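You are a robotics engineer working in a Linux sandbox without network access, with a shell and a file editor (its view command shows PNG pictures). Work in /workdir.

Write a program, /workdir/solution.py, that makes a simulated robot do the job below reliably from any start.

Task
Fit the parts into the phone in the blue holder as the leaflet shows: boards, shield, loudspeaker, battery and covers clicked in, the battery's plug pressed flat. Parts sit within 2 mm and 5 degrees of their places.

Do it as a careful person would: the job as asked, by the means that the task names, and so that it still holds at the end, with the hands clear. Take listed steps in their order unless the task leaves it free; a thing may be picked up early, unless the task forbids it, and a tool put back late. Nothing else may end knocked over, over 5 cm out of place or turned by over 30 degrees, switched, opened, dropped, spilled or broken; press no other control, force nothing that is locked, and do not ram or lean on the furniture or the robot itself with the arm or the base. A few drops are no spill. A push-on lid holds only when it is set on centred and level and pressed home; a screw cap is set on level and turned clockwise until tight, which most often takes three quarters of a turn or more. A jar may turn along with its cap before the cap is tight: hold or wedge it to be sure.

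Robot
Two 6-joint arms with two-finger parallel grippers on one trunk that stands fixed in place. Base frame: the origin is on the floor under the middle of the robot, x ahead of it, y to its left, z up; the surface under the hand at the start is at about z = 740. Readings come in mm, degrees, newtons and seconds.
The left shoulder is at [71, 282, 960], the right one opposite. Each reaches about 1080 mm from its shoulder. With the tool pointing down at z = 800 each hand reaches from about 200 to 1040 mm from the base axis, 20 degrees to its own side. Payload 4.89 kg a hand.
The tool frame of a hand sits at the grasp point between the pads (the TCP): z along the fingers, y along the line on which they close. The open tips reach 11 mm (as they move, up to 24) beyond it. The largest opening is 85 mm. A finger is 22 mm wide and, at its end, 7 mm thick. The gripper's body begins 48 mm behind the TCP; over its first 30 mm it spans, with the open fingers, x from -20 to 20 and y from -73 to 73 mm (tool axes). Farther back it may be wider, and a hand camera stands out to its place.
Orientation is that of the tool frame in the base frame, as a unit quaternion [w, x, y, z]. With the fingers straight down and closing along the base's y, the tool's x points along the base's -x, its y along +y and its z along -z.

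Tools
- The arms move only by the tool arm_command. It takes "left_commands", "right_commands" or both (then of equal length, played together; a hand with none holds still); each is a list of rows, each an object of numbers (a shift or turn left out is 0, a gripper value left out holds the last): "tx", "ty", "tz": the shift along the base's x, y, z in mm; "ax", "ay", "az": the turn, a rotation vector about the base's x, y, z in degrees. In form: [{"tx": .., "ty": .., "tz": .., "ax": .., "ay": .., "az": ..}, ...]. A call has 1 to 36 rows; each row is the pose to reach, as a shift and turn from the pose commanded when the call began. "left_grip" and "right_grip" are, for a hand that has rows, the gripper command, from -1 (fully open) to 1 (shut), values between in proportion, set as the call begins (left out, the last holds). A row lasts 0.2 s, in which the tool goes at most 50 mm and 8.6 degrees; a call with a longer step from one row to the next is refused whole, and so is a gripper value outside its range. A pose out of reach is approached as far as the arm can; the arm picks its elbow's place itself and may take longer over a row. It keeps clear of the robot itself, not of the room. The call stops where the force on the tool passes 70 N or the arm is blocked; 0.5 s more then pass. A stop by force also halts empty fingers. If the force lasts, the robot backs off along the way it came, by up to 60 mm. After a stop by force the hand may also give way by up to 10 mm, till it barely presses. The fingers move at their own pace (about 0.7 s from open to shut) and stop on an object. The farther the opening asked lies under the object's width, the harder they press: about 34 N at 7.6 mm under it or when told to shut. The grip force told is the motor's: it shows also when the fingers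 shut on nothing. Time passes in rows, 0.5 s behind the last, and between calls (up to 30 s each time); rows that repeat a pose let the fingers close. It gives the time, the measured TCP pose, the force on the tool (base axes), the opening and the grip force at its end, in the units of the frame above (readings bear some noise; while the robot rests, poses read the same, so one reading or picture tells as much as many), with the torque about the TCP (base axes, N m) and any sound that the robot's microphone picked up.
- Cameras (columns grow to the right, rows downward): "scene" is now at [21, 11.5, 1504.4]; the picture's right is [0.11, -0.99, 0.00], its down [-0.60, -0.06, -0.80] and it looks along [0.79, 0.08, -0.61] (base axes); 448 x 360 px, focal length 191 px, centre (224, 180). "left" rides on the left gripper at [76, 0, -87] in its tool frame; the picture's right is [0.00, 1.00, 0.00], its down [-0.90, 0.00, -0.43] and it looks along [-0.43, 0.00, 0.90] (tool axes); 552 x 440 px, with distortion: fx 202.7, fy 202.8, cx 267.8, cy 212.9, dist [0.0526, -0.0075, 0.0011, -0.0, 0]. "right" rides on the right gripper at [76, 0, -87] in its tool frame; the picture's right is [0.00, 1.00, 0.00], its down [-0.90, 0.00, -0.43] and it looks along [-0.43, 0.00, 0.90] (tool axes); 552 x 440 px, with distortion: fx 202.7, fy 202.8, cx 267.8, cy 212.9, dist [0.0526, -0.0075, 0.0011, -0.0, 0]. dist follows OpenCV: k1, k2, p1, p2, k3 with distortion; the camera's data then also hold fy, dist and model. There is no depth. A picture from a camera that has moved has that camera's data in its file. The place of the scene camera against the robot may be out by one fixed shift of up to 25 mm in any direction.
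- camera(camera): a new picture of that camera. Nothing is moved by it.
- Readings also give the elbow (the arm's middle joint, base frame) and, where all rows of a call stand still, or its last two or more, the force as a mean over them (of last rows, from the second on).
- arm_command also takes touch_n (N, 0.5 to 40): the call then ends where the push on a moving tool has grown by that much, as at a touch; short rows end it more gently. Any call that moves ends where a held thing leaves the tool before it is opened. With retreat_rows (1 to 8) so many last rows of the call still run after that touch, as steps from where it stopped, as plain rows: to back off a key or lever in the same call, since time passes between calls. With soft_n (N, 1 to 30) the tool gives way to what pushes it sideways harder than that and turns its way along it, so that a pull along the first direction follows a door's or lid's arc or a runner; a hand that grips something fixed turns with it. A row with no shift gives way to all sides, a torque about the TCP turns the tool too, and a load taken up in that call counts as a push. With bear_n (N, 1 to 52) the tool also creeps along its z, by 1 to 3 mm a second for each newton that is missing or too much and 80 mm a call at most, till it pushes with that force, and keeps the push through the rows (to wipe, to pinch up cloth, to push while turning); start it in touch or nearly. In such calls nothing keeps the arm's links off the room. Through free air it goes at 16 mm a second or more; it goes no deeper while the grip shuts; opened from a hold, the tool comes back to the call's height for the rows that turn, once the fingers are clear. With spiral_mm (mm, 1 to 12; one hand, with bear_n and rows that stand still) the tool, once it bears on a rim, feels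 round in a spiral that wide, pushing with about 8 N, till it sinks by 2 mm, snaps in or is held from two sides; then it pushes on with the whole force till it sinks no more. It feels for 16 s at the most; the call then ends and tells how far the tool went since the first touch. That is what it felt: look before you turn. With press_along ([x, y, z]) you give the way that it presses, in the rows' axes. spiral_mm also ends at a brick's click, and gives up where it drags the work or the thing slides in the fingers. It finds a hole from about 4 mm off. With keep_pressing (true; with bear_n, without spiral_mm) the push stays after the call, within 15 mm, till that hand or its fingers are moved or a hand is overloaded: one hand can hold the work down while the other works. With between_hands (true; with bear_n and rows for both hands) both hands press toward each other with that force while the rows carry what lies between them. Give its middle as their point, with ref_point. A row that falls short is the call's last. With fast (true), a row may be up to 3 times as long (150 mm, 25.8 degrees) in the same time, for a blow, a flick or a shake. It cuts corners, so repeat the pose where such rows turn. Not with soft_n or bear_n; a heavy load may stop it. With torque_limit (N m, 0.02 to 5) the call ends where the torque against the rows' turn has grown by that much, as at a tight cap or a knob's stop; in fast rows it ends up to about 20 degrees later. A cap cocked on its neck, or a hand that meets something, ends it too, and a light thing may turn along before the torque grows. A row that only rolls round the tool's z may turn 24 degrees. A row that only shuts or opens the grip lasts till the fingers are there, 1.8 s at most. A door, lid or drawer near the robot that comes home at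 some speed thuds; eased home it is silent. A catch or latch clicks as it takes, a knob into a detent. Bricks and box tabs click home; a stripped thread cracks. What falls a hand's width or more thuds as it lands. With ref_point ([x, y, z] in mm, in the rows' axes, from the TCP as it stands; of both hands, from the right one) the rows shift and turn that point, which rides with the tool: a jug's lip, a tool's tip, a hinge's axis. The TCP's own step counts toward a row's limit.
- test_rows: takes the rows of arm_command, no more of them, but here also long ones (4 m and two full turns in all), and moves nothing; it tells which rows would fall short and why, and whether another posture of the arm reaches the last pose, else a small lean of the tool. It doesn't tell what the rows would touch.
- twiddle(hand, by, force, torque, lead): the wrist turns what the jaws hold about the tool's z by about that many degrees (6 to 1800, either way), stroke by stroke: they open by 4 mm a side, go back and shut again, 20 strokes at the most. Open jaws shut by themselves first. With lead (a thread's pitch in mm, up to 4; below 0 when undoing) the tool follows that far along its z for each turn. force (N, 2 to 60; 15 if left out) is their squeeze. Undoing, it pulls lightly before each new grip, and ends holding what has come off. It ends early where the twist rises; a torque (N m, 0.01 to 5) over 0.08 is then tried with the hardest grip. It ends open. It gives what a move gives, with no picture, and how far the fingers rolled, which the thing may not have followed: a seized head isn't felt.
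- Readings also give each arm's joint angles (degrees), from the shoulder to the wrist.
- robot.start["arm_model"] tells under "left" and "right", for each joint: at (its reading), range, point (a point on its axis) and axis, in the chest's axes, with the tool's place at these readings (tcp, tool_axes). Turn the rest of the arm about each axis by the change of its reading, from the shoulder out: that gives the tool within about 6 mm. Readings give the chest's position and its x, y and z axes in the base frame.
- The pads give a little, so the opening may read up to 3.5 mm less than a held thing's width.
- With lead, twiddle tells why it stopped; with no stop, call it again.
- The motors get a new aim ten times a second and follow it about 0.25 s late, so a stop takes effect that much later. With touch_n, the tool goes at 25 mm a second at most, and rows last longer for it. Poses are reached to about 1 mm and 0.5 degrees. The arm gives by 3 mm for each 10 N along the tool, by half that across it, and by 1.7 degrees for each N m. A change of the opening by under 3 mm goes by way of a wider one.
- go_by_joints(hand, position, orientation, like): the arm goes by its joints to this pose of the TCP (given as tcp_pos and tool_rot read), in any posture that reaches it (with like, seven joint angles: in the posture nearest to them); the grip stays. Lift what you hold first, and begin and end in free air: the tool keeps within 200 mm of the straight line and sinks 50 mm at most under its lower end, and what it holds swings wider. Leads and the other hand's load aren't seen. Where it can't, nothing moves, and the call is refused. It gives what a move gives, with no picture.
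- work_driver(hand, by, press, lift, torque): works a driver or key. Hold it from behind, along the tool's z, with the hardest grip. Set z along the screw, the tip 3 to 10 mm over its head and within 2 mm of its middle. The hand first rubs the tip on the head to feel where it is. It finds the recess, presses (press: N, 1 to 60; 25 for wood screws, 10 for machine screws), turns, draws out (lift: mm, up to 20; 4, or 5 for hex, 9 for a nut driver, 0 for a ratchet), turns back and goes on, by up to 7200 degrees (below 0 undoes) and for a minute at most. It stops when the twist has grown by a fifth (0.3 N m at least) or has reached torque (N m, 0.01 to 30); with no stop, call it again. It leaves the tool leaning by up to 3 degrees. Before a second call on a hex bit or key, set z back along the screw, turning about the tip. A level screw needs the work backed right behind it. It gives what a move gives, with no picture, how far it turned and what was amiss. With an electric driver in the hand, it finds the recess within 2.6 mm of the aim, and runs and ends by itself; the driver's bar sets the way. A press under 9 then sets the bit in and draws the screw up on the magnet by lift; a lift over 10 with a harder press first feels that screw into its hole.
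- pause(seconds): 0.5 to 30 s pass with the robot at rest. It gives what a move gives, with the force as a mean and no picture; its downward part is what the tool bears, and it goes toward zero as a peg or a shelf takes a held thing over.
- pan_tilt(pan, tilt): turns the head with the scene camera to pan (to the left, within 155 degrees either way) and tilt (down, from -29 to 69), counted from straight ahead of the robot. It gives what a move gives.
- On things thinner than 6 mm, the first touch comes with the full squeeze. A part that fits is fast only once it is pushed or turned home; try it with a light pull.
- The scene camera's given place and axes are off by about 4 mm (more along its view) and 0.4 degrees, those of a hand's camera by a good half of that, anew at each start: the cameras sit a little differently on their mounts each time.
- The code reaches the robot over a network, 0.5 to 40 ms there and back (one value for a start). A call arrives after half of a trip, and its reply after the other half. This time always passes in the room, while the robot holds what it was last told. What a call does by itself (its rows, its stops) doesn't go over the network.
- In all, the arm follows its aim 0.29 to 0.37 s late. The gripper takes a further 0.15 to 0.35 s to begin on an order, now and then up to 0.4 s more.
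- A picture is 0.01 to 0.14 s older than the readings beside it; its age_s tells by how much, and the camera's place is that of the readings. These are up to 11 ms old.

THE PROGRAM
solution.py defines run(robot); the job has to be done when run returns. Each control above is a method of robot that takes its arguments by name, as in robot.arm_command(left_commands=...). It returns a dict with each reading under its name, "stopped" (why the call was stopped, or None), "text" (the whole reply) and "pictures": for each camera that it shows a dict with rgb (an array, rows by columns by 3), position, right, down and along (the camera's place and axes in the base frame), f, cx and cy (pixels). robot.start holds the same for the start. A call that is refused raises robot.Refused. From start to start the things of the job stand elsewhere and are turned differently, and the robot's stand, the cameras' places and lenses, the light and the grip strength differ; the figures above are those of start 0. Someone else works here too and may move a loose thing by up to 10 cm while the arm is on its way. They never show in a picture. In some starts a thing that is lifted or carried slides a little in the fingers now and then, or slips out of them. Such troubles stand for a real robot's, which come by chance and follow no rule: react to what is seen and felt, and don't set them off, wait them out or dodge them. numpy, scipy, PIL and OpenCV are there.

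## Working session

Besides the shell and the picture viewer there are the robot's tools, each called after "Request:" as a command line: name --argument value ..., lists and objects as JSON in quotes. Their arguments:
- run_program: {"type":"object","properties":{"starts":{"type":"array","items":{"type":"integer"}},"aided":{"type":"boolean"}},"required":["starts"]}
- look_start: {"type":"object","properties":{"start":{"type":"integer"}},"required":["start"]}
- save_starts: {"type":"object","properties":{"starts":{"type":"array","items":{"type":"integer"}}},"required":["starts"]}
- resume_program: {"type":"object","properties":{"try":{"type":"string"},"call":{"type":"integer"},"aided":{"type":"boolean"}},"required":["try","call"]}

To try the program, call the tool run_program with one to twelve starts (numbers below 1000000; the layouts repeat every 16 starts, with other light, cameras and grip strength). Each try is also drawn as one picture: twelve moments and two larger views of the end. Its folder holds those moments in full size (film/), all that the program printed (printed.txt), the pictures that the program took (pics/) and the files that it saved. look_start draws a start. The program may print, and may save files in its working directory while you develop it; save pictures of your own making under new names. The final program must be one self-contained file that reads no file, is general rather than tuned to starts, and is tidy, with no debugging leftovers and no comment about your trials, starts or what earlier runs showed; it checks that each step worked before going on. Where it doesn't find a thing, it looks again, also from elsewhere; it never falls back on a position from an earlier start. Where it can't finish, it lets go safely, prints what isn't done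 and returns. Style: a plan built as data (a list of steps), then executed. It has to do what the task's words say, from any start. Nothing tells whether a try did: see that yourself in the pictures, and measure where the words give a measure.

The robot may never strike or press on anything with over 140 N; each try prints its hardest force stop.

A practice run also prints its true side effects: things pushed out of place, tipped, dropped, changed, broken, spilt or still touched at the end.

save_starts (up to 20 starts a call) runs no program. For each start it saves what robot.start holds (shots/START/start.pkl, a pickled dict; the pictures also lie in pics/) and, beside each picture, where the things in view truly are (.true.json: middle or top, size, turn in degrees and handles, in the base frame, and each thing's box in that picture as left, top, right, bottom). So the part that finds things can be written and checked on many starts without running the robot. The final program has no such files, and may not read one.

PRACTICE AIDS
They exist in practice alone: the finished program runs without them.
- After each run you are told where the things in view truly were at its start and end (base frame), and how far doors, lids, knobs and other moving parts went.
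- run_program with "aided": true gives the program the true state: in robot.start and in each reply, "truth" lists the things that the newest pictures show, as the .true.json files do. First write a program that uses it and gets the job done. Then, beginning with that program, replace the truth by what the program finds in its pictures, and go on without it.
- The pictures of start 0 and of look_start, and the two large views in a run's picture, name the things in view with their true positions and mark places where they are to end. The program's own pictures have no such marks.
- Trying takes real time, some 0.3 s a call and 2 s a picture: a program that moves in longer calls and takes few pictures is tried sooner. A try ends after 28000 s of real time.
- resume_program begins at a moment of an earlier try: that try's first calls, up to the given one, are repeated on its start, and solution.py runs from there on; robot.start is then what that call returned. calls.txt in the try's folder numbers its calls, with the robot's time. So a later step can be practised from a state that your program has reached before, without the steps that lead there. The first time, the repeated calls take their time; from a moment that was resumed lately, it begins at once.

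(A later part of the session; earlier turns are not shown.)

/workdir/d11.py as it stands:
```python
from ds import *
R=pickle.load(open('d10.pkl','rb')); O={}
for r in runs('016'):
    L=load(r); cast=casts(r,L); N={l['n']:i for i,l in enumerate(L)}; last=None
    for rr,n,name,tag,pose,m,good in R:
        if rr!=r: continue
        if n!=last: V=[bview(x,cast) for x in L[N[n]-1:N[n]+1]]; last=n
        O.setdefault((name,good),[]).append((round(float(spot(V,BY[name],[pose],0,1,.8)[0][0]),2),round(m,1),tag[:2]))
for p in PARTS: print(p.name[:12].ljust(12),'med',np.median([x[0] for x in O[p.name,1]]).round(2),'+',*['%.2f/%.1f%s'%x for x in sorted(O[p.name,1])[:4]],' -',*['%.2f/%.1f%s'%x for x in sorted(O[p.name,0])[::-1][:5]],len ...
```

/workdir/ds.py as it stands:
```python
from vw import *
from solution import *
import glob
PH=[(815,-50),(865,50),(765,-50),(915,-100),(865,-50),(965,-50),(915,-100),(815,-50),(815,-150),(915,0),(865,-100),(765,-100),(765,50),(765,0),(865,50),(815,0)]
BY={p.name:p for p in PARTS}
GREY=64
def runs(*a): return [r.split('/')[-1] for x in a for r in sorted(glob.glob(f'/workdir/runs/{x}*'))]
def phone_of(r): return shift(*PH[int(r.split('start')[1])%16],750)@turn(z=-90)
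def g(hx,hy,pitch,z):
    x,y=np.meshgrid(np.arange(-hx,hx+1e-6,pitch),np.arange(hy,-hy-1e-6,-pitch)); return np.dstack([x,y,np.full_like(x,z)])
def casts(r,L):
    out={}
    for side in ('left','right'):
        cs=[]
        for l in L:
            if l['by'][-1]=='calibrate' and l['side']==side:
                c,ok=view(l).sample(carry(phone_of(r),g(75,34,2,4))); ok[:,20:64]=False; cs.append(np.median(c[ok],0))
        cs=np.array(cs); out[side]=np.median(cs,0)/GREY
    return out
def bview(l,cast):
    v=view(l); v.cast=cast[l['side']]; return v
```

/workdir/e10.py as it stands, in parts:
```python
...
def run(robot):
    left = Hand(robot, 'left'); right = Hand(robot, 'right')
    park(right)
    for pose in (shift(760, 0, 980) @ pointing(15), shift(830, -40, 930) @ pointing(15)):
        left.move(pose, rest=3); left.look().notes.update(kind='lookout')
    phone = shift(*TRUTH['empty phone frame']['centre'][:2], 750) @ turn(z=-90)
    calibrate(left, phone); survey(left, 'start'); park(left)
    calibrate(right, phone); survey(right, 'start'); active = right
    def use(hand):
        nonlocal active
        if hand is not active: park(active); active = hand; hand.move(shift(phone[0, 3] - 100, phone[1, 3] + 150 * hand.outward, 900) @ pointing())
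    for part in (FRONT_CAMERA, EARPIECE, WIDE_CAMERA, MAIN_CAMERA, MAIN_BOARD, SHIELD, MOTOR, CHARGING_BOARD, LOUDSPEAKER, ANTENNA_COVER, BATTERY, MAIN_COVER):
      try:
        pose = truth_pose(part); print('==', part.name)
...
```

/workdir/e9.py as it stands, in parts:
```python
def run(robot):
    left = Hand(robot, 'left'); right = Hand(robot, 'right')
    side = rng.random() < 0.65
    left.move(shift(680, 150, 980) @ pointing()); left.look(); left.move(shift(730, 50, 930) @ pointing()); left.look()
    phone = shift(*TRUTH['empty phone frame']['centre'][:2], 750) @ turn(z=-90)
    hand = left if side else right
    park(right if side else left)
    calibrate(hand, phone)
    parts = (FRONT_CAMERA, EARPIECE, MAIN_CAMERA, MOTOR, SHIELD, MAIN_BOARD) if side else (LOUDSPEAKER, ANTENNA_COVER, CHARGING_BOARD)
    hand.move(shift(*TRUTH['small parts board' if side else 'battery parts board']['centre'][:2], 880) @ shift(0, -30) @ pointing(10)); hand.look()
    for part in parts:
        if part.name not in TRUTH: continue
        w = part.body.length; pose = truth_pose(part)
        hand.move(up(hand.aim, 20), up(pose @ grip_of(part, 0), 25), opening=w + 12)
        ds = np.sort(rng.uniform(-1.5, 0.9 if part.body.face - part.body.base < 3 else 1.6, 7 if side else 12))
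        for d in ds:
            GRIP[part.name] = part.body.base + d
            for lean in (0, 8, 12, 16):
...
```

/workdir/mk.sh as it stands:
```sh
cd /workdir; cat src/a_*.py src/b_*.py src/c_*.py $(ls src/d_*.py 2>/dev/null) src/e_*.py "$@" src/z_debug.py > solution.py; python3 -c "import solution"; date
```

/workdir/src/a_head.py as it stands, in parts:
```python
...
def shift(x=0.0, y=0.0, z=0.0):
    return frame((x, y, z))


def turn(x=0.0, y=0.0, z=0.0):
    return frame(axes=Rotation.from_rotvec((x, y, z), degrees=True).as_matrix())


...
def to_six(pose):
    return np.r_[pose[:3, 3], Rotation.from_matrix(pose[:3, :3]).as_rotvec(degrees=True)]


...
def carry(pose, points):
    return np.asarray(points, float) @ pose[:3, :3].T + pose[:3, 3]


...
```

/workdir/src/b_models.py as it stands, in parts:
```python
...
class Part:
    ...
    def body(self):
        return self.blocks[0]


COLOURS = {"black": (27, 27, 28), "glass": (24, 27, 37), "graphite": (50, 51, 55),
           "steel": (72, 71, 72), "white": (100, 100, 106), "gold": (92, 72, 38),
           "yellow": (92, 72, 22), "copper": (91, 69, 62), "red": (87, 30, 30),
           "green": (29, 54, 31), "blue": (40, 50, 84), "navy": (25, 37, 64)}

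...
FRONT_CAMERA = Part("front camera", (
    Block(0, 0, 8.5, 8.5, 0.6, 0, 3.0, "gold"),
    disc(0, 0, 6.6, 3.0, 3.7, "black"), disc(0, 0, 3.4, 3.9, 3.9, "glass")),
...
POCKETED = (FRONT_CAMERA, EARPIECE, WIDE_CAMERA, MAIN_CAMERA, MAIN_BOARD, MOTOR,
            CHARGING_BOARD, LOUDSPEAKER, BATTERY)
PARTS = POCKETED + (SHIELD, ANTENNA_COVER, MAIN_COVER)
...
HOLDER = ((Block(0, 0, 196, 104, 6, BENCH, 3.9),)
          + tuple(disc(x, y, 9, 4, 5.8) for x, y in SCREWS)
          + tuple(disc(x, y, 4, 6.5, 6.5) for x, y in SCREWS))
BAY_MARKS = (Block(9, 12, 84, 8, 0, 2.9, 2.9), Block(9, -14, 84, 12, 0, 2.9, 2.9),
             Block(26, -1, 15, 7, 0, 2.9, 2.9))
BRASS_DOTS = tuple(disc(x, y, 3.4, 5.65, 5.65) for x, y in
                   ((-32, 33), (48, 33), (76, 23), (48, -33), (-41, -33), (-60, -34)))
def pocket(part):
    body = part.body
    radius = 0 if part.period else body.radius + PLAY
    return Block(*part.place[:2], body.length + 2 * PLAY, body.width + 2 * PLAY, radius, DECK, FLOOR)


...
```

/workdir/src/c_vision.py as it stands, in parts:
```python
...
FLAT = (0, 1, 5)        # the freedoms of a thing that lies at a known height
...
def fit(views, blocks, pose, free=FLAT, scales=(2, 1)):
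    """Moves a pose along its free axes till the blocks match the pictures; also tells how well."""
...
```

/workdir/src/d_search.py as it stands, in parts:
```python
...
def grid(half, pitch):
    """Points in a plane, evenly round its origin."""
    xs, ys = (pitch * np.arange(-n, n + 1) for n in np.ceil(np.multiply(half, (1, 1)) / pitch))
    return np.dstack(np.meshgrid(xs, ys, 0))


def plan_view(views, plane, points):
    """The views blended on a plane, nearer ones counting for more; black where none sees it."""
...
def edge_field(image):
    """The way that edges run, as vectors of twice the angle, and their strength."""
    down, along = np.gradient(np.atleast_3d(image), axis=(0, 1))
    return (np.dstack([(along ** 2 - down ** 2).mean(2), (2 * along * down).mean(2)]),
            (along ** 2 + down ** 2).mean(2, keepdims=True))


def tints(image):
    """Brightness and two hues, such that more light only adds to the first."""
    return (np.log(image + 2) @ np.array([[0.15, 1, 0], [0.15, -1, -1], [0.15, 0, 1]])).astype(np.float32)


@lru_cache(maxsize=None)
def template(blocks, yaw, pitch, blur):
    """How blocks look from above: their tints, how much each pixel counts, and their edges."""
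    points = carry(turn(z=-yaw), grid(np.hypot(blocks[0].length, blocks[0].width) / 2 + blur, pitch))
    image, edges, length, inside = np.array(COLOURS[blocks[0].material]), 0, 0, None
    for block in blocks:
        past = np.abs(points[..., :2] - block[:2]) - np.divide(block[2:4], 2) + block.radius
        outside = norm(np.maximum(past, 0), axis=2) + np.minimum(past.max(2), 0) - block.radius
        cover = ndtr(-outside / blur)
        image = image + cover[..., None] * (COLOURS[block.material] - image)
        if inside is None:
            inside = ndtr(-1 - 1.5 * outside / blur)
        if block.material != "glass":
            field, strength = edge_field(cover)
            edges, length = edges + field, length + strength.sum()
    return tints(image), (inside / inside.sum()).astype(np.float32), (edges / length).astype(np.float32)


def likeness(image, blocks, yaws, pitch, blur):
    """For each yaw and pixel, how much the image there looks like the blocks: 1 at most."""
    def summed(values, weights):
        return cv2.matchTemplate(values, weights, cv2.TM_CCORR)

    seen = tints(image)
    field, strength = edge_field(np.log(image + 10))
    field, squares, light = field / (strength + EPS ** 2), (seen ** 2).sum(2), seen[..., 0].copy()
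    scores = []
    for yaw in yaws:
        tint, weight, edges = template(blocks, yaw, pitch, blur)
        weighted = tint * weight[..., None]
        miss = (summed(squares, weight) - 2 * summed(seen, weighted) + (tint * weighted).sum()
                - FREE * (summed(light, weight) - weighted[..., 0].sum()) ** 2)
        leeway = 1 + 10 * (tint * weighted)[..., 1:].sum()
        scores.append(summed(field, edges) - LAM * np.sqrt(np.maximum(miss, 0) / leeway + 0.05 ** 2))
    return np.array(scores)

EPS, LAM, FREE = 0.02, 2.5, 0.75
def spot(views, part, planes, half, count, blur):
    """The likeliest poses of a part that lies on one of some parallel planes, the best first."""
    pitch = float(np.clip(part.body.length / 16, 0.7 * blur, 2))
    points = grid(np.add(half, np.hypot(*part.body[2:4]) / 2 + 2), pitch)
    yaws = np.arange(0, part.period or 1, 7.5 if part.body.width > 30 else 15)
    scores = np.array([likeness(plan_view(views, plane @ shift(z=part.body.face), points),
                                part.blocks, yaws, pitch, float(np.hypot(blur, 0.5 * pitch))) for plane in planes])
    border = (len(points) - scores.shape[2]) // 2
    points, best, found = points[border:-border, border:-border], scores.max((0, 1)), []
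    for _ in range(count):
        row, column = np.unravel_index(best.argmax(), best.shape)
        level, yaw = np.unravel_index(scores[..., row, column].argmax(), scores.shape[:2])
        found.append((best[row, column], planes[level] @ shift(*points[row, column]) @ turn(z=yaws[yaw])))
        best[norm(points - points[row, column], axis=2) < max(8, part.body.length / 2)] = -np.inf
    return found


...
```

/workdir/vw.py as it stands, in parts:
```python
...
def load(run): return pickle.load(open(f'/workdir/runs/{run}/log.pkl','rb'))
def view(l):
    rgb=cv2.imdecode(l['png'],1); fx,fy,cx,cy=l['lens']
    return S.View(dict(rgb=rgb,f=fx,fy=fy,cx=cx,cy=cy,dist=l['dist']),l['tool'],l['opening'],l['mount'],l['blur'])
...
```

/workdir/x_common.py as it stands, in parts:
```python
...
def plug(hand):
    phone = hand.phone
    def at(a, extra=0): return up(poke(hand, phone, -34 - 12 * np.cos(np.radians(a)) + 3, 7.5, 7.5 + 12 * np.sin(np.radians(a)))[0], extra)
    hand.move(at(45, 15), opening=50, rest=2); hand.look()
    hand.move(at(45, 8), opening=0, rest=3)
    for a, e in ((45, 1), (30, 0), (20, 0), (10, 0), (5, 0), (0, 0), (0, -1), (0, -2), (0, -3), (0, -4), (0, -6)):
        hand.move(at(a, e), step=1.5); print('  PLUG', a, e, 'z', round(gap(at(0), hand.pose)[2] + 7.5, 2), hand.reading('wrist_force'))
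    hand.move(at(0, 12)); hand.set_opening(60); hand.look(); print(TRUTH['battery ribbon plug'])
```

View /workdir/pics/v.png

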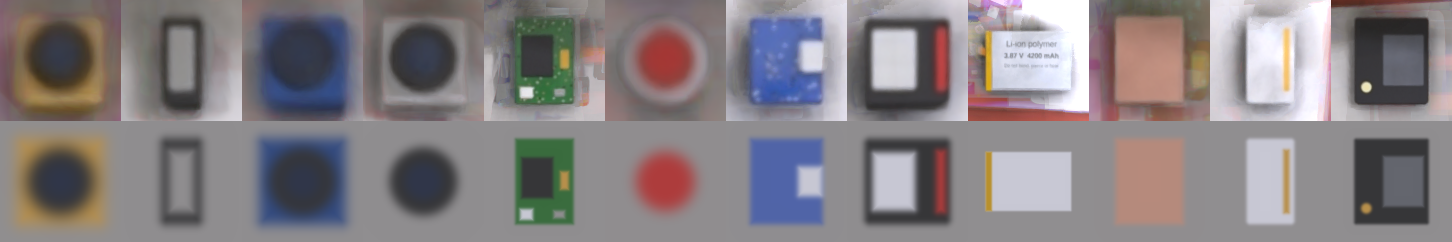

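```bash
cd /workdir && export OMP_NUM_THREADS=1 OPENBLAS_NUM_THREADS=1; python3 - <<'EOF'
s=open('src/b_models.py').read()
s=s.replace('0, 3.0, "gold")','0, 3.0, "brass")').replace('"navy": (25, 37, 64)}','"navy": (25, 37, 64), "brass": (76, 60, 34)}')
s=s.replace('''        return self.blocks[0]
''','''        return self.blocks[0]

    @property
    def top(self):
        return max(block.face for block in self.blocks)
''')
open('src/b_models.py','w').write(s)
s=open('src/d_search.py').read()
s=s.replace("shift(z=part.body.face)","shift(z=(part.body.face + part.top) / 2)")
open('src/d_search.py','w').write(s)
EOF
sh mk.sh x_common.py e10.py; python3 d11.py | cut -c1-125;  sed -i 's/np.array(COLOURS\[blocks\[0\].material\])/np.array(COLOURS["graphite"])/' src/d_search.py; sh mk.sh x_common.py e10.py; python3 d11.py | cut -c1-125
cat > d13.py <<'EOF'
from ds import *
INNER=BRASS_DOTS+tuple(pocket(p) for p in POCKETED)+BAY_MARKS
for r in runs('016')[:8]:
    L=load(r); ph=phone_of(r); o=[]
    for side in ('left','right'):
        V=[view(l) for l in L if l['by'][-1]=='calibrate' and l['side']==side]
        print(r,side,*[to_six(inv(ph)@fit(V,m,ph,FLAT,(1,))[0])[[0,1,5]] for m in (HOLDER,INNER)],end=' ')
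    print()
    for l in [l for l in L if l['by'][-1]=='place'][::2][:3]:
        print('    ',l['n'],*[to_six(inv(ph)@fit([view(l)],m,ph,FLAT,(1,))[0])[[0,1,5]] for m in (HOLDER,INNER)],end='')
    print()
EOF
python3 d13.py
```

```text
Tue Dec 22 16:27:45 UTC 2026
front camera med 0.26 + 0.10/0.6pl 0.10/0.7dr 0.10/0.9dr 0.17/1.1po  - 0.08/0.7fa 0.04/0.6fa 0.03/1.6fa 0.03/1.0fa 0.02/1.0fa
earpiece     med 0.52 + 0.41/1.0dr 0.48/1.5po 0.48/1.8dr 0.49/1.3po  - 0.24/0.7fa 0.20/0.5fa 0.19/1.2fa 0.16/0.5fa 0.15/0.9fa
wide camera  med 0.47 + 0.17/1.0dr 0.40/1.4po 0.43/1.4dr 0.43/1.4dr  - 0.21/0.9fa 0.20/1.1fa 0.20/0.7fa 0.05/0.9fa -0.04/0.6f
main camera  med 0.45 + 0.18/1.1dr 0.30/1.1po 0.38/1.2po 0.38/1.3po  - 0.25/1.1fa 0.17/1.3fa 0.15/0.5fa 0.10/0.6fa 0.09/0.8fa
main board   med 0.45 + 0.08/1.2dr 0.35/1.1dr 0.40/1.2dr 0.42/1.1po  - -0.13/1.2fa -0.15/1.0fa -0.23/0.9fa -0.23/0.8fa -0.28/
vibration mo med 0.59 + 0.44/1.0po 0.51/0.9po 0.51/1.0po 0.53/1.1po  - 0.14/0.6fa 0.10/1.0fa 0.09/1.0fa 0.07/0.8fa 0.06/0.7fa
charging boa med 0.38 + 0.30/1.3po 0.32/1.2dr 0.33/0.9po 0.34/1.3po  - 0.04/0.9fa 0.01/1.0fa -0.00/1.0fa -0.00/0.9fa -0.01/1.
loudspeaker  med 0.6 + 0.48/1.3dr 0.57/1.4pl 0.58/1.7dr 0.58/2.0po  - 0.10/1.2fa -0.08/0.8fa -0.08/0.4fa -0.09/0.7fa -0.11/1.
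yellow-edged med 0.4 + 0.23/1.6dr 0.29/1.0po 0.30/1.8dr 0.31/1.4dr  - 0.12/0.9fa 0.10/0.9fa 0.09/1.2fa 0.09/1.2fa 0.09/1.0fa 
copper shiel med 0.64 + 0.51/0.9po 0.54/0.9po 0.55/1.0po 0.56/0.9po  - 0.18/1.1fa 0.16/1.3fa 0.16/0.7fa 0.15/0.9fa 0.10/0.6fa
white antenn med 0.58 + 0.40/1.4dr 0.43/1.4po 0.44/1.5po 0.47/1.4po  - 0.26/1.0fa 0.22/0.8fa 0.19/0.9fa 0.16/1.1fa 0.15/0.8fa
main board c med 0.57 + 0.34/1.4dr 0.43/1.1pl 0.48/1.3dr 0.50/1.3pl  - 0.18/0.5ho 0.18/0.5fa 0.17/0.6fa 0.15/0.7ho 0.15/0.7fa
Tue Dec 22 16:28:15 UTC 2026
front camera med 0.23 + 0.05/0.9dr 0.08/0.6pl 0.08/0.7dr 0.14/0.7dr  - 0.08/1.0fa 0.07/0.6fa 0.06/0.7fa 0.04/0.7fa 0.02/1.0fa
earpiece     med 0.52 + 0.37/1.0dr 0.49/1.3po 0.49/1.3po 0.49/1.3po  - 0.31/0.7fa 0.23/1.2fa 0.23/0.5fa 0.18/0.9fa 0.17/0.5fa
wide camera  med 0.51 + 0.19/1.0dr 0.45/1.4po 0.47/1.4po 0.48/1.4dr  - 0.17/0.9fa 0.17/0.7fa 0.15/1.1fa 0.10/0.9fa -0.08/0.6f
main camera  med 0.46 + 0.17/1.1dr 0.30/1.1po 0.38/1.2po 0.38/1.3po  - 0.25/1.1fa 0.17/1.3fa 0.15/0.5fa 0.10/0.6fa 0.09/0.8fa
main board   med 0.47 + 0.10/1.2dr 0.38/1.1dr 0.42/1.2dr 0.44/1.1po  - -0.13/1.2fa -0.15/1.0fa -0.23/0.9fa -0.23/0.8fa -0.28/
vibration mo med 0.59 + 0.43/1.0po 0.51/0.9po 0.51/1.0po 0.52/1.1po  - 0.15/0.6fa 0.10/1.0fa 0.09/1.0fa 0.07/0.8fa 0.06/0.7fa
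charging boa med 0.39 + 0.30/1.3po 0.33/0.9po 0.33/1.2dr 0.35/1.3po  - 0.05/0.9fa 0.02/1.0fa 0.01/1.0fa 0.01/0.9fa -0.00/1.1f
loudspeaker  med 0.6 + 0.48/1.3dr 0.56/1.7dr 0.57/1.4pl 0.58/2.0po  - 0.12/1.2fa -0.06/0.4fa -0.08/0.8fa -0.08/0.7fa -0.09/1.
yellow-edged med 0.4 + 0.24/1.6dr 0.29/1.0po 0.30/1.8dr 0.32/1.4dr  - 0.12/0.9fa 0.10/0.9fa 0.09/1.2fa 0.09/1.2fa 0.09/1.0fa 
copper shiel med 0.64 + 0.51/0.9po 0.54/0.9po 0.55/0.9po 0.56/1.0po  - 0.18/1.1fa 0.17/1.3fa 0.17/0.7fa 0.15/0.9fa 0.11/0.6fa
white antenn med 0.58 + 0.40/1.4dr 0.42/1.4po 0.44/1.5po 0.47/1.4po  - 0.27/1.0fa 0.22/0.8fa 0.19/0.9fa 0.16/1.1fa 0.16/0.7fa
main board c med 0.58 + 0.32/1.4dr 0.43/1.1pl 0.46/1.3dr 0.49/1.3pl  - 0.19/0.5ho 0.19/0.5fa 0.16/0.6fa 0.15/0.7ho 0.15/0.7fa
016_start0 left [-0.78 -0.58  0.05] [-1.22 -1.23  0.12] 016_start0 right [ 0.21 -0.08  0.05] [ 0.28 -0.01  0.67] 
     101 [0.09 0.01 0.12] [-0.08 -0.02  0.08]     163 [ 0.21 -0.06  0.08] [-0.08  0.07  0.03]     700 [ 0.05 -0.17  0.17] [-0.14  0.27  0.17]
016_start10 left [0.31 1.29 0.25] [0.41 1.01 0.07] 016_start10 right [ 1.31 -1.37 -0.08] [ 0.59 -1.42 -0.07] 
     616 [0.14 0.06 0.14] [-0.22 -0.17  0.08]     714 [-0.21 -0.14  0.12] [ 0.28 -0.16  0.04]
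016_start11 left [-0.66 -1.45 -0.18] [-1.16 -2.46 -0.31] 016_start11 right [ 2.35  1.07 -0.24] [ 0.38 -0.7  -0.03] 
     197 [ 0.44 -0.23 -0.06] [ 0.24 -0.17 -0.07]     571 [ 0.13 -0.18 -0.04] [ 0.29 -0.49 -0.05]     670 [ 0.47  0.01 -0.22] [ 0.81 -0.04  0.06]
016_start21 left [-1.57 -0.27 -0.2 ] [-0.19  1.04 -0.03] 016_start21 right [ 1.34 -0.07 -0.3 ] [-0.41  0.78 -0.3 ] 
     98 [0.22 0.2  0.06] [0.21 0.21 0.09]     267 [ 0.48 -0.03  0.04] [-0.01  0.03  0.  ]     407 [0.37 0.26 0.07] [0.48 0.31 0.16]
016_start6 left [-0.46  0.67  0.11] [-0.02  1.35  0.29] 016_start6 right [ 1.07 -0.66 -0.08] [ 0.11 -0.75 -0.08] 
     94 [-0.14  0.19  0.09] [0.15 0.31 0.19]     591 [0.04 0.17 0.17] [-0.53  0.37  0.17]     736 [0.05 0.17 0.12] [-0.09 -0.03  0.28]
016_start7 left [ 1.65 -0.46 -0.19] [ 0.12 -0.81  0.6 ] 016_start7 right [ 0.38 -0.5  -0.  ] [-0.19 -0.63  0.02] 
     97 [ 0.05 -0.64 -0.37] [-0.18 -0.7  -0.38]     561 [-0.1   0.27 -0.44] [-0.39  0.37 -0.33]
016_start8 left [-0.92 -1.4  -0.01] [-1.11 -1.62  0.03] 016_start8 right [ 0.36 -0.3   0.06] [ 0.34 -0.09  0.27] 
     979 [ 0.07 -0.17 -0.02] [ 0.63 -1.68 -1.53]
016_start9 left [-0.96  0.12 -0.19] [-0.52 -1.73 -0.29] 016_start9 right [-0.11  0.06 -0.34] [-0.1  -0.18 -0.41] 
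```

```bash
cd /workdir && export OMP_NUM_THREADS=1 OPENBLAS_NUM_THREADS=1; sed -i 's/np.array(COLOURS\["graphite"\])/np.array(COLOURS[blocks[0].material])/' src/d_search.py; sh mk.sh x_common.py e10.py; cat > d14.py <<'EOF'
from ds import *
R=pickle.load(open('d10.pkl','rb')); A=[]
for r in runs('016'):
    L=load(r); cast=casts(r,L); N={l['n']:i for i,l in enumerate(L)}
    for rr,n,name,tag,pose,m,good in R:
        if rr!=r or not good or name!='front camera': continue
        V=[bview(x,cast) for x in L[N[n]-1:N[n]+1]]; p=BY[name]; t,w,e=template(p.blocks,0,.56,.85); P=grid(np.hypot(*p.body[2:4])/2+.85,.56)
        im=plan_view(V,pose@shift(z=3.45),P); d=tints(im)-t; f,s=edge_field(np.log(im+10))
        print(r,tag,round(V[0].blur,2),(f/(s+EPS**2)*e).sum().round(2),(d*w[...,None]).sum((0,1)),np.sqrt((d*d*w[...,None]).sum((0,1)))); A.append(tints(im))
k=len(t)//2
print(np.median(A,0)[k,k:].T); print(t[k,k:].T); print(w[k,k:]/w.max())
EOF
python3 d14.py
```

```text
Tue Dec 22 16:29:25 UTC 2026
016_start0 post 0.95 0.69 [-0.03  0.02 -0.01] [0.06 0.07 0.17]
016_start0 dropped 0.95 0.55 [-0.04  0.05 -0.1 ] [0.09 0.1  0.22]
016_start10 post 0.78 0.69 [-0.02  0.02 -0.07] [0.12 0.07 0.24]
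016_start10 dropped 0.78 0.68 [ 0.08  0.05 -0.09] [0.15 0.09 0.3 ]
016_start11 post 0.96 0.69 [-0.01  0.03 -0.01] [0.05 0.08 0.17]
016_start11 dropped 0.96 0.71 [-0.02  0.1  -0.06] [0.06 0.12 0.16]
016_start21 post 0.78 0.61 [ 0.01  0.01 -0.01] [0.08 0.07 0.18]
016_start21 dropped 0.78 0.72 [-0.08  0.09 -0.05] [0.12 0.11 0.2 ]
016_start21 placed 0.78 0.67 [-0.1   0.03 -0.04] [0.17 0.11 0.27]
016_start6 post 1.02 0.69 [ 0.06  0.03 -0.02] [0.09 0.08 0.19]
016_start6 dropped 1.02 0.72 [ 0.04  0.02 -0.03] [0.08 0.09 0.24]
016_start7 post 0.87 0.67 [-0.1   0.03 -0.03] [0.12 0.07 0.18]
016_start7 dropped 0.87 0.68 [-0.1   0.11 -0.05] [0.11 0.13 0.15]
016_start7 placed 0.87 0.71 [-0.09  0.02 -0.02] [0.11 0.07 0.19]
016_start8 post 1.35 0.63 [ 0.14  0.06 -0.05] [0.15 0.11 0.22]
016_start8 dropped 1.35 0.67 [ 0.06  0.07 -0.08] [0.07 0.11 0.23]
016_start9 post 1.13 0.64 [ 0.04  0.02 -0.  ] [0.06 0.07 0.18]
016_start9 dropped 1.13 0.55 [-0.09  0.06 -0.05] [0.14 0.08 0.15]
[[ 1.57  1.58  1.58  1.56  1.53  1.54  1.61  1.74  1.78  1.79  1.78  1.78  1.77  1.77]
 [-0.08 -0.08 -0.07 -0.03  0.02  0.08  0.1   0.08  0.07  0.05  0.05  0.04  0.04  0.04]
 [ 0.23  0.23  0.21  0.16  0.08 -0.04 -0.08 -0.07 -0.05 -0.04 -0.03 -0.03 -0.03 -0.03]]
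[[ 1.54  1.54  1.54  1.54  1.56  1.62  1.7   1.76  1.79  1.81  1.81  1.81  1.81  1.81]
 [-0.11 -0.1  -0.08 -0.05  0.01  0.1   0.16  0.2   0.22  0.23  0.23  0.23  0.23  0.23]
 [ 0.29  0.28  0.24  0.16  0.04 -0.14 -0.32 -0.45 -0.51 -0.54 -0.54 -0.54 -0.54 -0.54]]
[1.   1.   1.   1.   0.99 0.94 0.72 0.34 0.08 0.01 0.   0.   0.   0.  ]
```

```bash
cd /workdir && export OMP_NUM_THREADS=1 OPENBLAS_NUM_THREADS=1; python3 - <<'EOF'
s=open('src/d_search.py').read()
a=s.index('@lru_cache'); b=s.index('def likeness')
s=s[:a]+'''def outside(block, points):
    """How far points lie outside a block's plan."""
    past = np.abs(points[..., :2] - block[:2]) - np.divide(block[2:4], 2) + block.radius
    return norm(np.maximum(past, 0), axis=-1) + np.minimum(past.max(-1), 0) - block.radius


@lru_cache(maxsize=None)
def template(blocks, yaw, pitch, blur):
    """How blocks look from above: their tints, how much each pixel counts, and their edges."""
    points = carry(turn(z=-yaw), grid(np.hypot(*blocks[0][2:4]) / 2 + blur, pitch))
    image, edges, length = np.array(COLOURS[blocks[0].material]), 0, 0
    for block in blocks:
        cover = ndtr(-outside(block, points) / blur)
        image = image + cover[..., None] * (COLOURS[block.material] - image)
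        if block.material != "glass":
            field, strength = edge_field(cover)
            edges, length = edges + field, length + strength.sum()
    inside, tint = -outside(blocks[0], points) / blur, tints(image)
    tint[..., 1:] = cv2.GaussianBlur(tint[..., 1:] * ndtr(inside)[..., None], (0, 0), blur / pitch)
    weight = ndtr(1.5 * inside - 1)
    return tint, (weight / weight.sum()).astype(np.float32), (edges / length).astype(np.float32)


'''+s[b:]
open('src/d_search.py','w').write(s)
EOF
sh mk.sh x_common.py e10.py; python3 d11.py | cut -c1-125
```

```text
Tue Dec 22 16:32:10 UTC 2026
front camera med 0.18 + -0.00/0.9dr 0.05/0.6pl 0.08/0.7dr 0.11/0.7dr  - 0.13/1.0fa 0.08/0.7fa 0.08/0.7fa 0.08/0.6fa 0.06/1.0f
earpiece     med 0.52 + 0.42/1.0dr 0.48/1.5po 0.48/1.8dr 0.49/1.3po  - 0.24/0.7fa 0.20/0.5fa 0.19/1.2fa 0.16/0.5fa 0.15/0.9fa
wide camera  med 0.49 + 0.18/1.0dr 0.46/1.4dr 0.46/1.4po 0.47/1.4dr  - 0.15/0.7fa 0.14/0.9fa 0.14/0.9fa 0.13/1.1fa -0.06/0.6h
main camera  med 0.44 + 0.19/1.1dr 0.30/1.1po 0.38/1.2po 0.38/1.3po  - 0.25/1.1fa 0.17/1.3fa 0.16/0.5fa 0.11/0.6fa 0.09/0.8fa
main board   med 0.46 + 0.10/1.2dr 0.38/1.1dr 0.43/1.1po 0.43/1.2dr  - -0.13/1.2fa -0.15/1.0fa -0.22/0.8fa -0.23/0.9fa -0.28/
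vibration mo med 0.56 + 0.47/1.0po 0.51/0.9po 0.51/1.0po 0.52/1.1po  - 0.17/0.6fa 0.10/1.0fa 0.10/1.0fa 0.07/0.8fa 0.07/0.6fa
charging boa med 0.38 + 0.29/1.3po 0.32/0.9po 0.32/1.2dr 0.34/1.3po  - 0.06/0.9fa 0.03/1.0fa 0.02/1.0fa 0.02/0.9fa 0.01/1.1fa
loudspeaker  med 0.54 + 0.43/1.3dr 0.51/1.4pl 0.51/2.0po 0.52/1.7dr  - 0.13/1.2fa -0.04/0.4fa -0.06/0.8fa -0.07/0.7fa -0.10/1
yellow-edged med 0.32 + 0.13/1.6dr 0.20/1.0po 0.22/1.8dr 0.23/1.4dr  - 0.14/0.9fa 0.13/1.2fa 0.13/1.2fa 0.13/1.0fa 0.13/0.9fa
copper shiel med 0.63 + 0.51/0.9po 0.53/0.9po 0.55/0.9po 0.55/1.0po  - 0.18/1.1fa 0.17/1.3fa 0.17/0.7fa 0.15/0.9fa 0.11/0.6fa
white antenn med 0.53 + 0.38/1.4dr 0.40/1.4po 0.42/1.5po 0.46/1.3dr  - 0.30/1.0fa 0.26/0.8fa 0.23/0.9fa 0.19/1.1fa 0.19/0.7fa
main board c med 0.58 + 0.34/1.4dr 0.44/1.1pl 0.49/1.3dr 0.50/1.3pl  - 0.19/0.5ho 0.19/0.5fa 0.17/0.6fa 0.15/0.7ho 0.15/0.7fa
```

```bash
cd /workdir && export OMP_NUM_THREADS=1 OPENBLAS_NUM_THREADS=1; python3 - <<'EOF'
s=open('src/d_search.py').read()
s=s.replace('''    inside, tint = -outside(blocks[0], points) / blur, tints(image)
    tint[..., 1:] = cv2.GaussianBlur(tint[..., 1:] * ndtr(inside)[..., None], (0, 0), blur / pitch)
    weight = ndtr(1.5 * inside - 1)
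    return tint,''','''    weight = ndtr(-1.5 * outside(blocks[0], points) / blur - 1)
    return tints(image),''')
open('src/d_search.py','w').write(s)
EOF
sh mk.sh x_common.py e10.py; cat > d15.py <<'EOF'
from ds import *
import os,itertools
if not os.path.exists('d15.pkl'):
  R=pickle.load(open('d10.pkl','rb')); A=[]
  for r in runs('016'):
    L=load(r); cast=casts(r,L); N={l['n']:i for i,l in enumerate(L)}; last=None
    for rr,n,name,tag,pose,m,good in R:
        if rr!=r: continue
        if n!=last: V=[bview(x,cast) for x in L[N[n]-1:N[n]+1]]; last=n
        p=BY[name]; pitch=float(np.clip(p.body.length/16,.56,2)); bl=float(np.hypot(.8,pitch/2)); t,w,e=template(p.blocks,0,pitch,bl); P=grid(np.hypot(*p.body[2:4])/2+bl,pitch)
        im=plan_view(V,pose@shift(z=(p.top+p.body.face)/2),P); d=tints(im)-t; f,s=edge_field(np.log(im+10)); w=w[...,None]
        A.append((PARTS.index(p),good,m,*[(f/(s+E**2)*e).sum() for E in (.01,.02,.04)],*(d*w).sum((0,1)),*(d*d*w).sum((0,1)),*(t*t*w).sum((0,1))[1:],(t*t*w).sum((0,1))[0]-(t*w).sum((0,1))[0]**2))
  pickle.dump(np.array(A),open('d15.pkl','wb'))
A=pickle.load(open('d15.pkl','rb')); out=[]; pos=A[:,1]==1
for E,wl,wb,free,lee,lv,lam,wm in itertools.product((0,1,2),(.6,1,1.6),(.2,.4,1),(.4,.75),(10,25,60),(0,20,60),(2,3,4.5),(0,.1)):
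    miss=wl*(A[:,9]-free*A[:,6]**2)+A[:,10]+wb*A[:,11]
    s=A[:,3+E]-lam*np.sqrt(miss/(1+lee*(A[:,12]+wb*A[:,13])+lv*A[:,14])+.03**2)+wm*np.minimum(A[:,2],1.3)
    lo,hi=np.percentile(s[pos],3),np.percentile(s[~pos],99); out.append(((lo-hi)/(np.median(s[pos])-np.median(s[~pos])),E,wl,wb,free,lee,lv,lam,wm,lo,hi,s[pos].min(),s[~pos].max(),np.median(s[pos&(A[:,0]==0)]),s[pos&(A[:,0]==0)].min()))
out=np.array(sorted(out)[::-1]); print(out[:6]); print(out[out[:,8]==0][:6])
EOF
python3 d15.py
```

```text
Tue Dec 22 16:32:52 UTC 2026
[[ 0.1   2.    1.6   1.    0.75 25.   60.    4.5   0.1   0.09  0.01 -0.06  0.13  0.2  -0.06]
 [ 0.09  2.    1.6   1.    0.75 25.   60.    3.    0.    0.18  0.13  0.11  0.22  0.28  0.11]
 [ 0.09  2.    1.    1.    0.4  25.   20.    4.5   0.1   0.08  0.01 -0.07  0.14  0.19 -0.07]
 [ 0.08  2.    1.6   1.    0.4  25.   60.    4.5   0.1   0.06 -0.01 -0.08  0.13  0.19 -0.08]
 [ 0.08  2.    1.    1.    0.4  25.   60.    3.    0.    0.19  0.15  0.12  0.24  0.28  0.12]
 [ 0.08  2.    1.    1.    0.4  25.   60.    4.5   0.1   0.11  0.05 -0.04  0.2   0.21 -0.04]]
[[ 0.09  2.    1.6   1.    0.75 25.   60.    3.    0.    0.18  0.13  0.11  0.22  0.28  0.11]
 [ 0.08  2.    1.    1.    0.4  25.   60.    3.    0.    0.19  0.15  0.12  0.24  0.28  0.12]
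 [ 0.06  2.    1.6   1.    0.4  25.   60.    3.    0.    0.16  0.12  0.11  0.21  0.27  0.11]
 [ 0.06  2.    1.    1.    0.75 25.   60.    3.    0.    0.2   0.17  0.12  0.25  0.29  0.12]
 [ 0.06  2.    1.    0.4   0.75 25.   20.    4.5   0.    0.03 -0.02 -0.13  0.13  0.13 -0.08]
 [ 0.06  2.    0.6   0.2   0.75 60.   60.    4.5   0.    0.19  0.15  0.01  0.23  0.28  0.12]]
```

```bash
cd /workdir && python3 - <<'EOF'
from ds import *
import collections
H=collections.Counter(); S=collections.Counter()
import re
for r in runs('016','014'):
    for n,name,k,rep in pickle.load(open(f'runs/{r}/calls.pkl','rb')):
        if rep.get('heard'): H[repr(rep['heard'])]+=1
        if rep['stopped']: S[re.sub(r'[\d.]+|left hand|right hand','',rep['stopped'])]+=1
print(H); [print(v,k) for k,v in S.items()]
T=load('016_start11')[12]['truth']
for n in ('empty phone frame','small parts board','battery parts board','battery ribbon plug'): print(T[n])
print(T.keys())
EOF
grep -h "TOUCH" runs/016*/printed.txt | sort | cut -c1-70
```

```text
Counter({"'snap'": 46, "'thud'": 7})
674 stopped in row  (): the force on the tool changed by as much as was asked; the commanded pose now lies on the row's line, as far along as the tool got
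25 stopped in row  (): the held thing left the tool; the commanded pose is now the measured one
2 stopped in row  (): the force on the tool passed its limit at  N (the readings are from after the stop) (hand on the other arm); the commanded pose is now the measured one
6 stopped in row  (): the force on the tool passed its limit at  N (the readings are from after the stop); the commanded pose is now the measured one
{'name': 'empty phone frame', 'centre': [765.0, -100.0, 754.0], 'size': [164.0, 76.0, 9.0], 'yaw': -90.0, 'tilt': 0, 'foot_top_z': [750.0, 759.0]}
{'name': 'small parts board', 'centre': [732.0, 149.0, 746.0], 'size': [180.0, 200.0, 12.0], 'yaw': -96.0, 'tilt': 0, 'foot_top_z': [740.0, 752.0]}
{'name': 'battery parts board', 'centre': [730.0, -363.0, 746.0], 'size': [180.0, 200.0, 12.0], 'yaw': -70.0, 'tilt': 0, 'foot_top_z': [740.0, 752.0]}
  TOUCH charging board 0.19 PUSH -0.21 [-1.  -0.1  5.1]
  TOUCH charging board 0.29 PUSH -0.11 [0.  0.1 3.2]
  TOUCH copper shield can 0.61 PUSH 0.51 [-0.1  1.2  3.6]
  TOUCH copper shield can 0.74 PUSH 0.64 [-0.8 -0.1  2.1]
  TOUCH earpiece 0.49 PUSH 0.29 [ 0.1 -1.6  4.5]
  TOUCH earpiece 0.79 PUSH 0.09 [-0.2 -1.   4.4]
  TOUCH front camera -1.51 PUSH -2.01 [-1.  -0.8  4.6]
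  TOUCH front camera 0.19 PUSH -0.11 [-0.6 -0.7  5.4]
  TOUCH front camera 0.23 PUSH 0.03 [-0.1 -0.5  5. ]
  TOUCH front camera 5.89 PUSH 5.29 [-0.5 -0.7  4.8]
  TOUCH loudspeaker box -0.11 PUSH -0.31 [-1.  -0.9  4.5]
  TOUCH loudspeaker box -0.41 PUSH -0.81 [ 0.7 -0.2  5.3]
  TOUCH main board -0.01 PUSH -0.21 [-0.5  2.3  4.5]
  TOUCH main board -0.01 PUSH -0.21 [-0.5 -0.4  5.9]
  TOUCH main board -0.04 PUSH -0.24 [0.  1.2 5. ]
  TOUCH main board cover 0.38 PUSH 0.08 [0.2 0.2 3.8]
  TOUCH main board cover 2.14 PUSH 1.64 [ 0.3 -0.3  4.2]
  TOUCH main camera 0.19 PUSH -0.11 [-0.8  1.1  4.6]
  TOUCH vibration motor -0.01 PUSH -0.21 [-0.1  0.3  5. ]
  TOUCH vibration motor -0.01 PUSH -0.21 [-0.5  2.9  5.5]
  TOUCH vibration motor -0.01 PUSH -0.21 [1.7 0.4 3.9]
  TOUCH white antenna cover 0.09 PUSH -0.11 [ 0.1 -0.7  2.9]
  TOUCH white antenna cover 1.49 PUSH 0.09 [ 0.  -0.8  3.7]
  TOUCH yellow-edged phone battery 0.39 PUSH 0.29 [-5.   0.   5.9]
  TOUCH yellow-edged phone battery 0.59 PUSH 0.49 [-1.1 -0.5  5.1]Traceback (most recent call last):
  File "<stdin>", line 11, in <module>
KeyError: 'battery ribbon plug'
```

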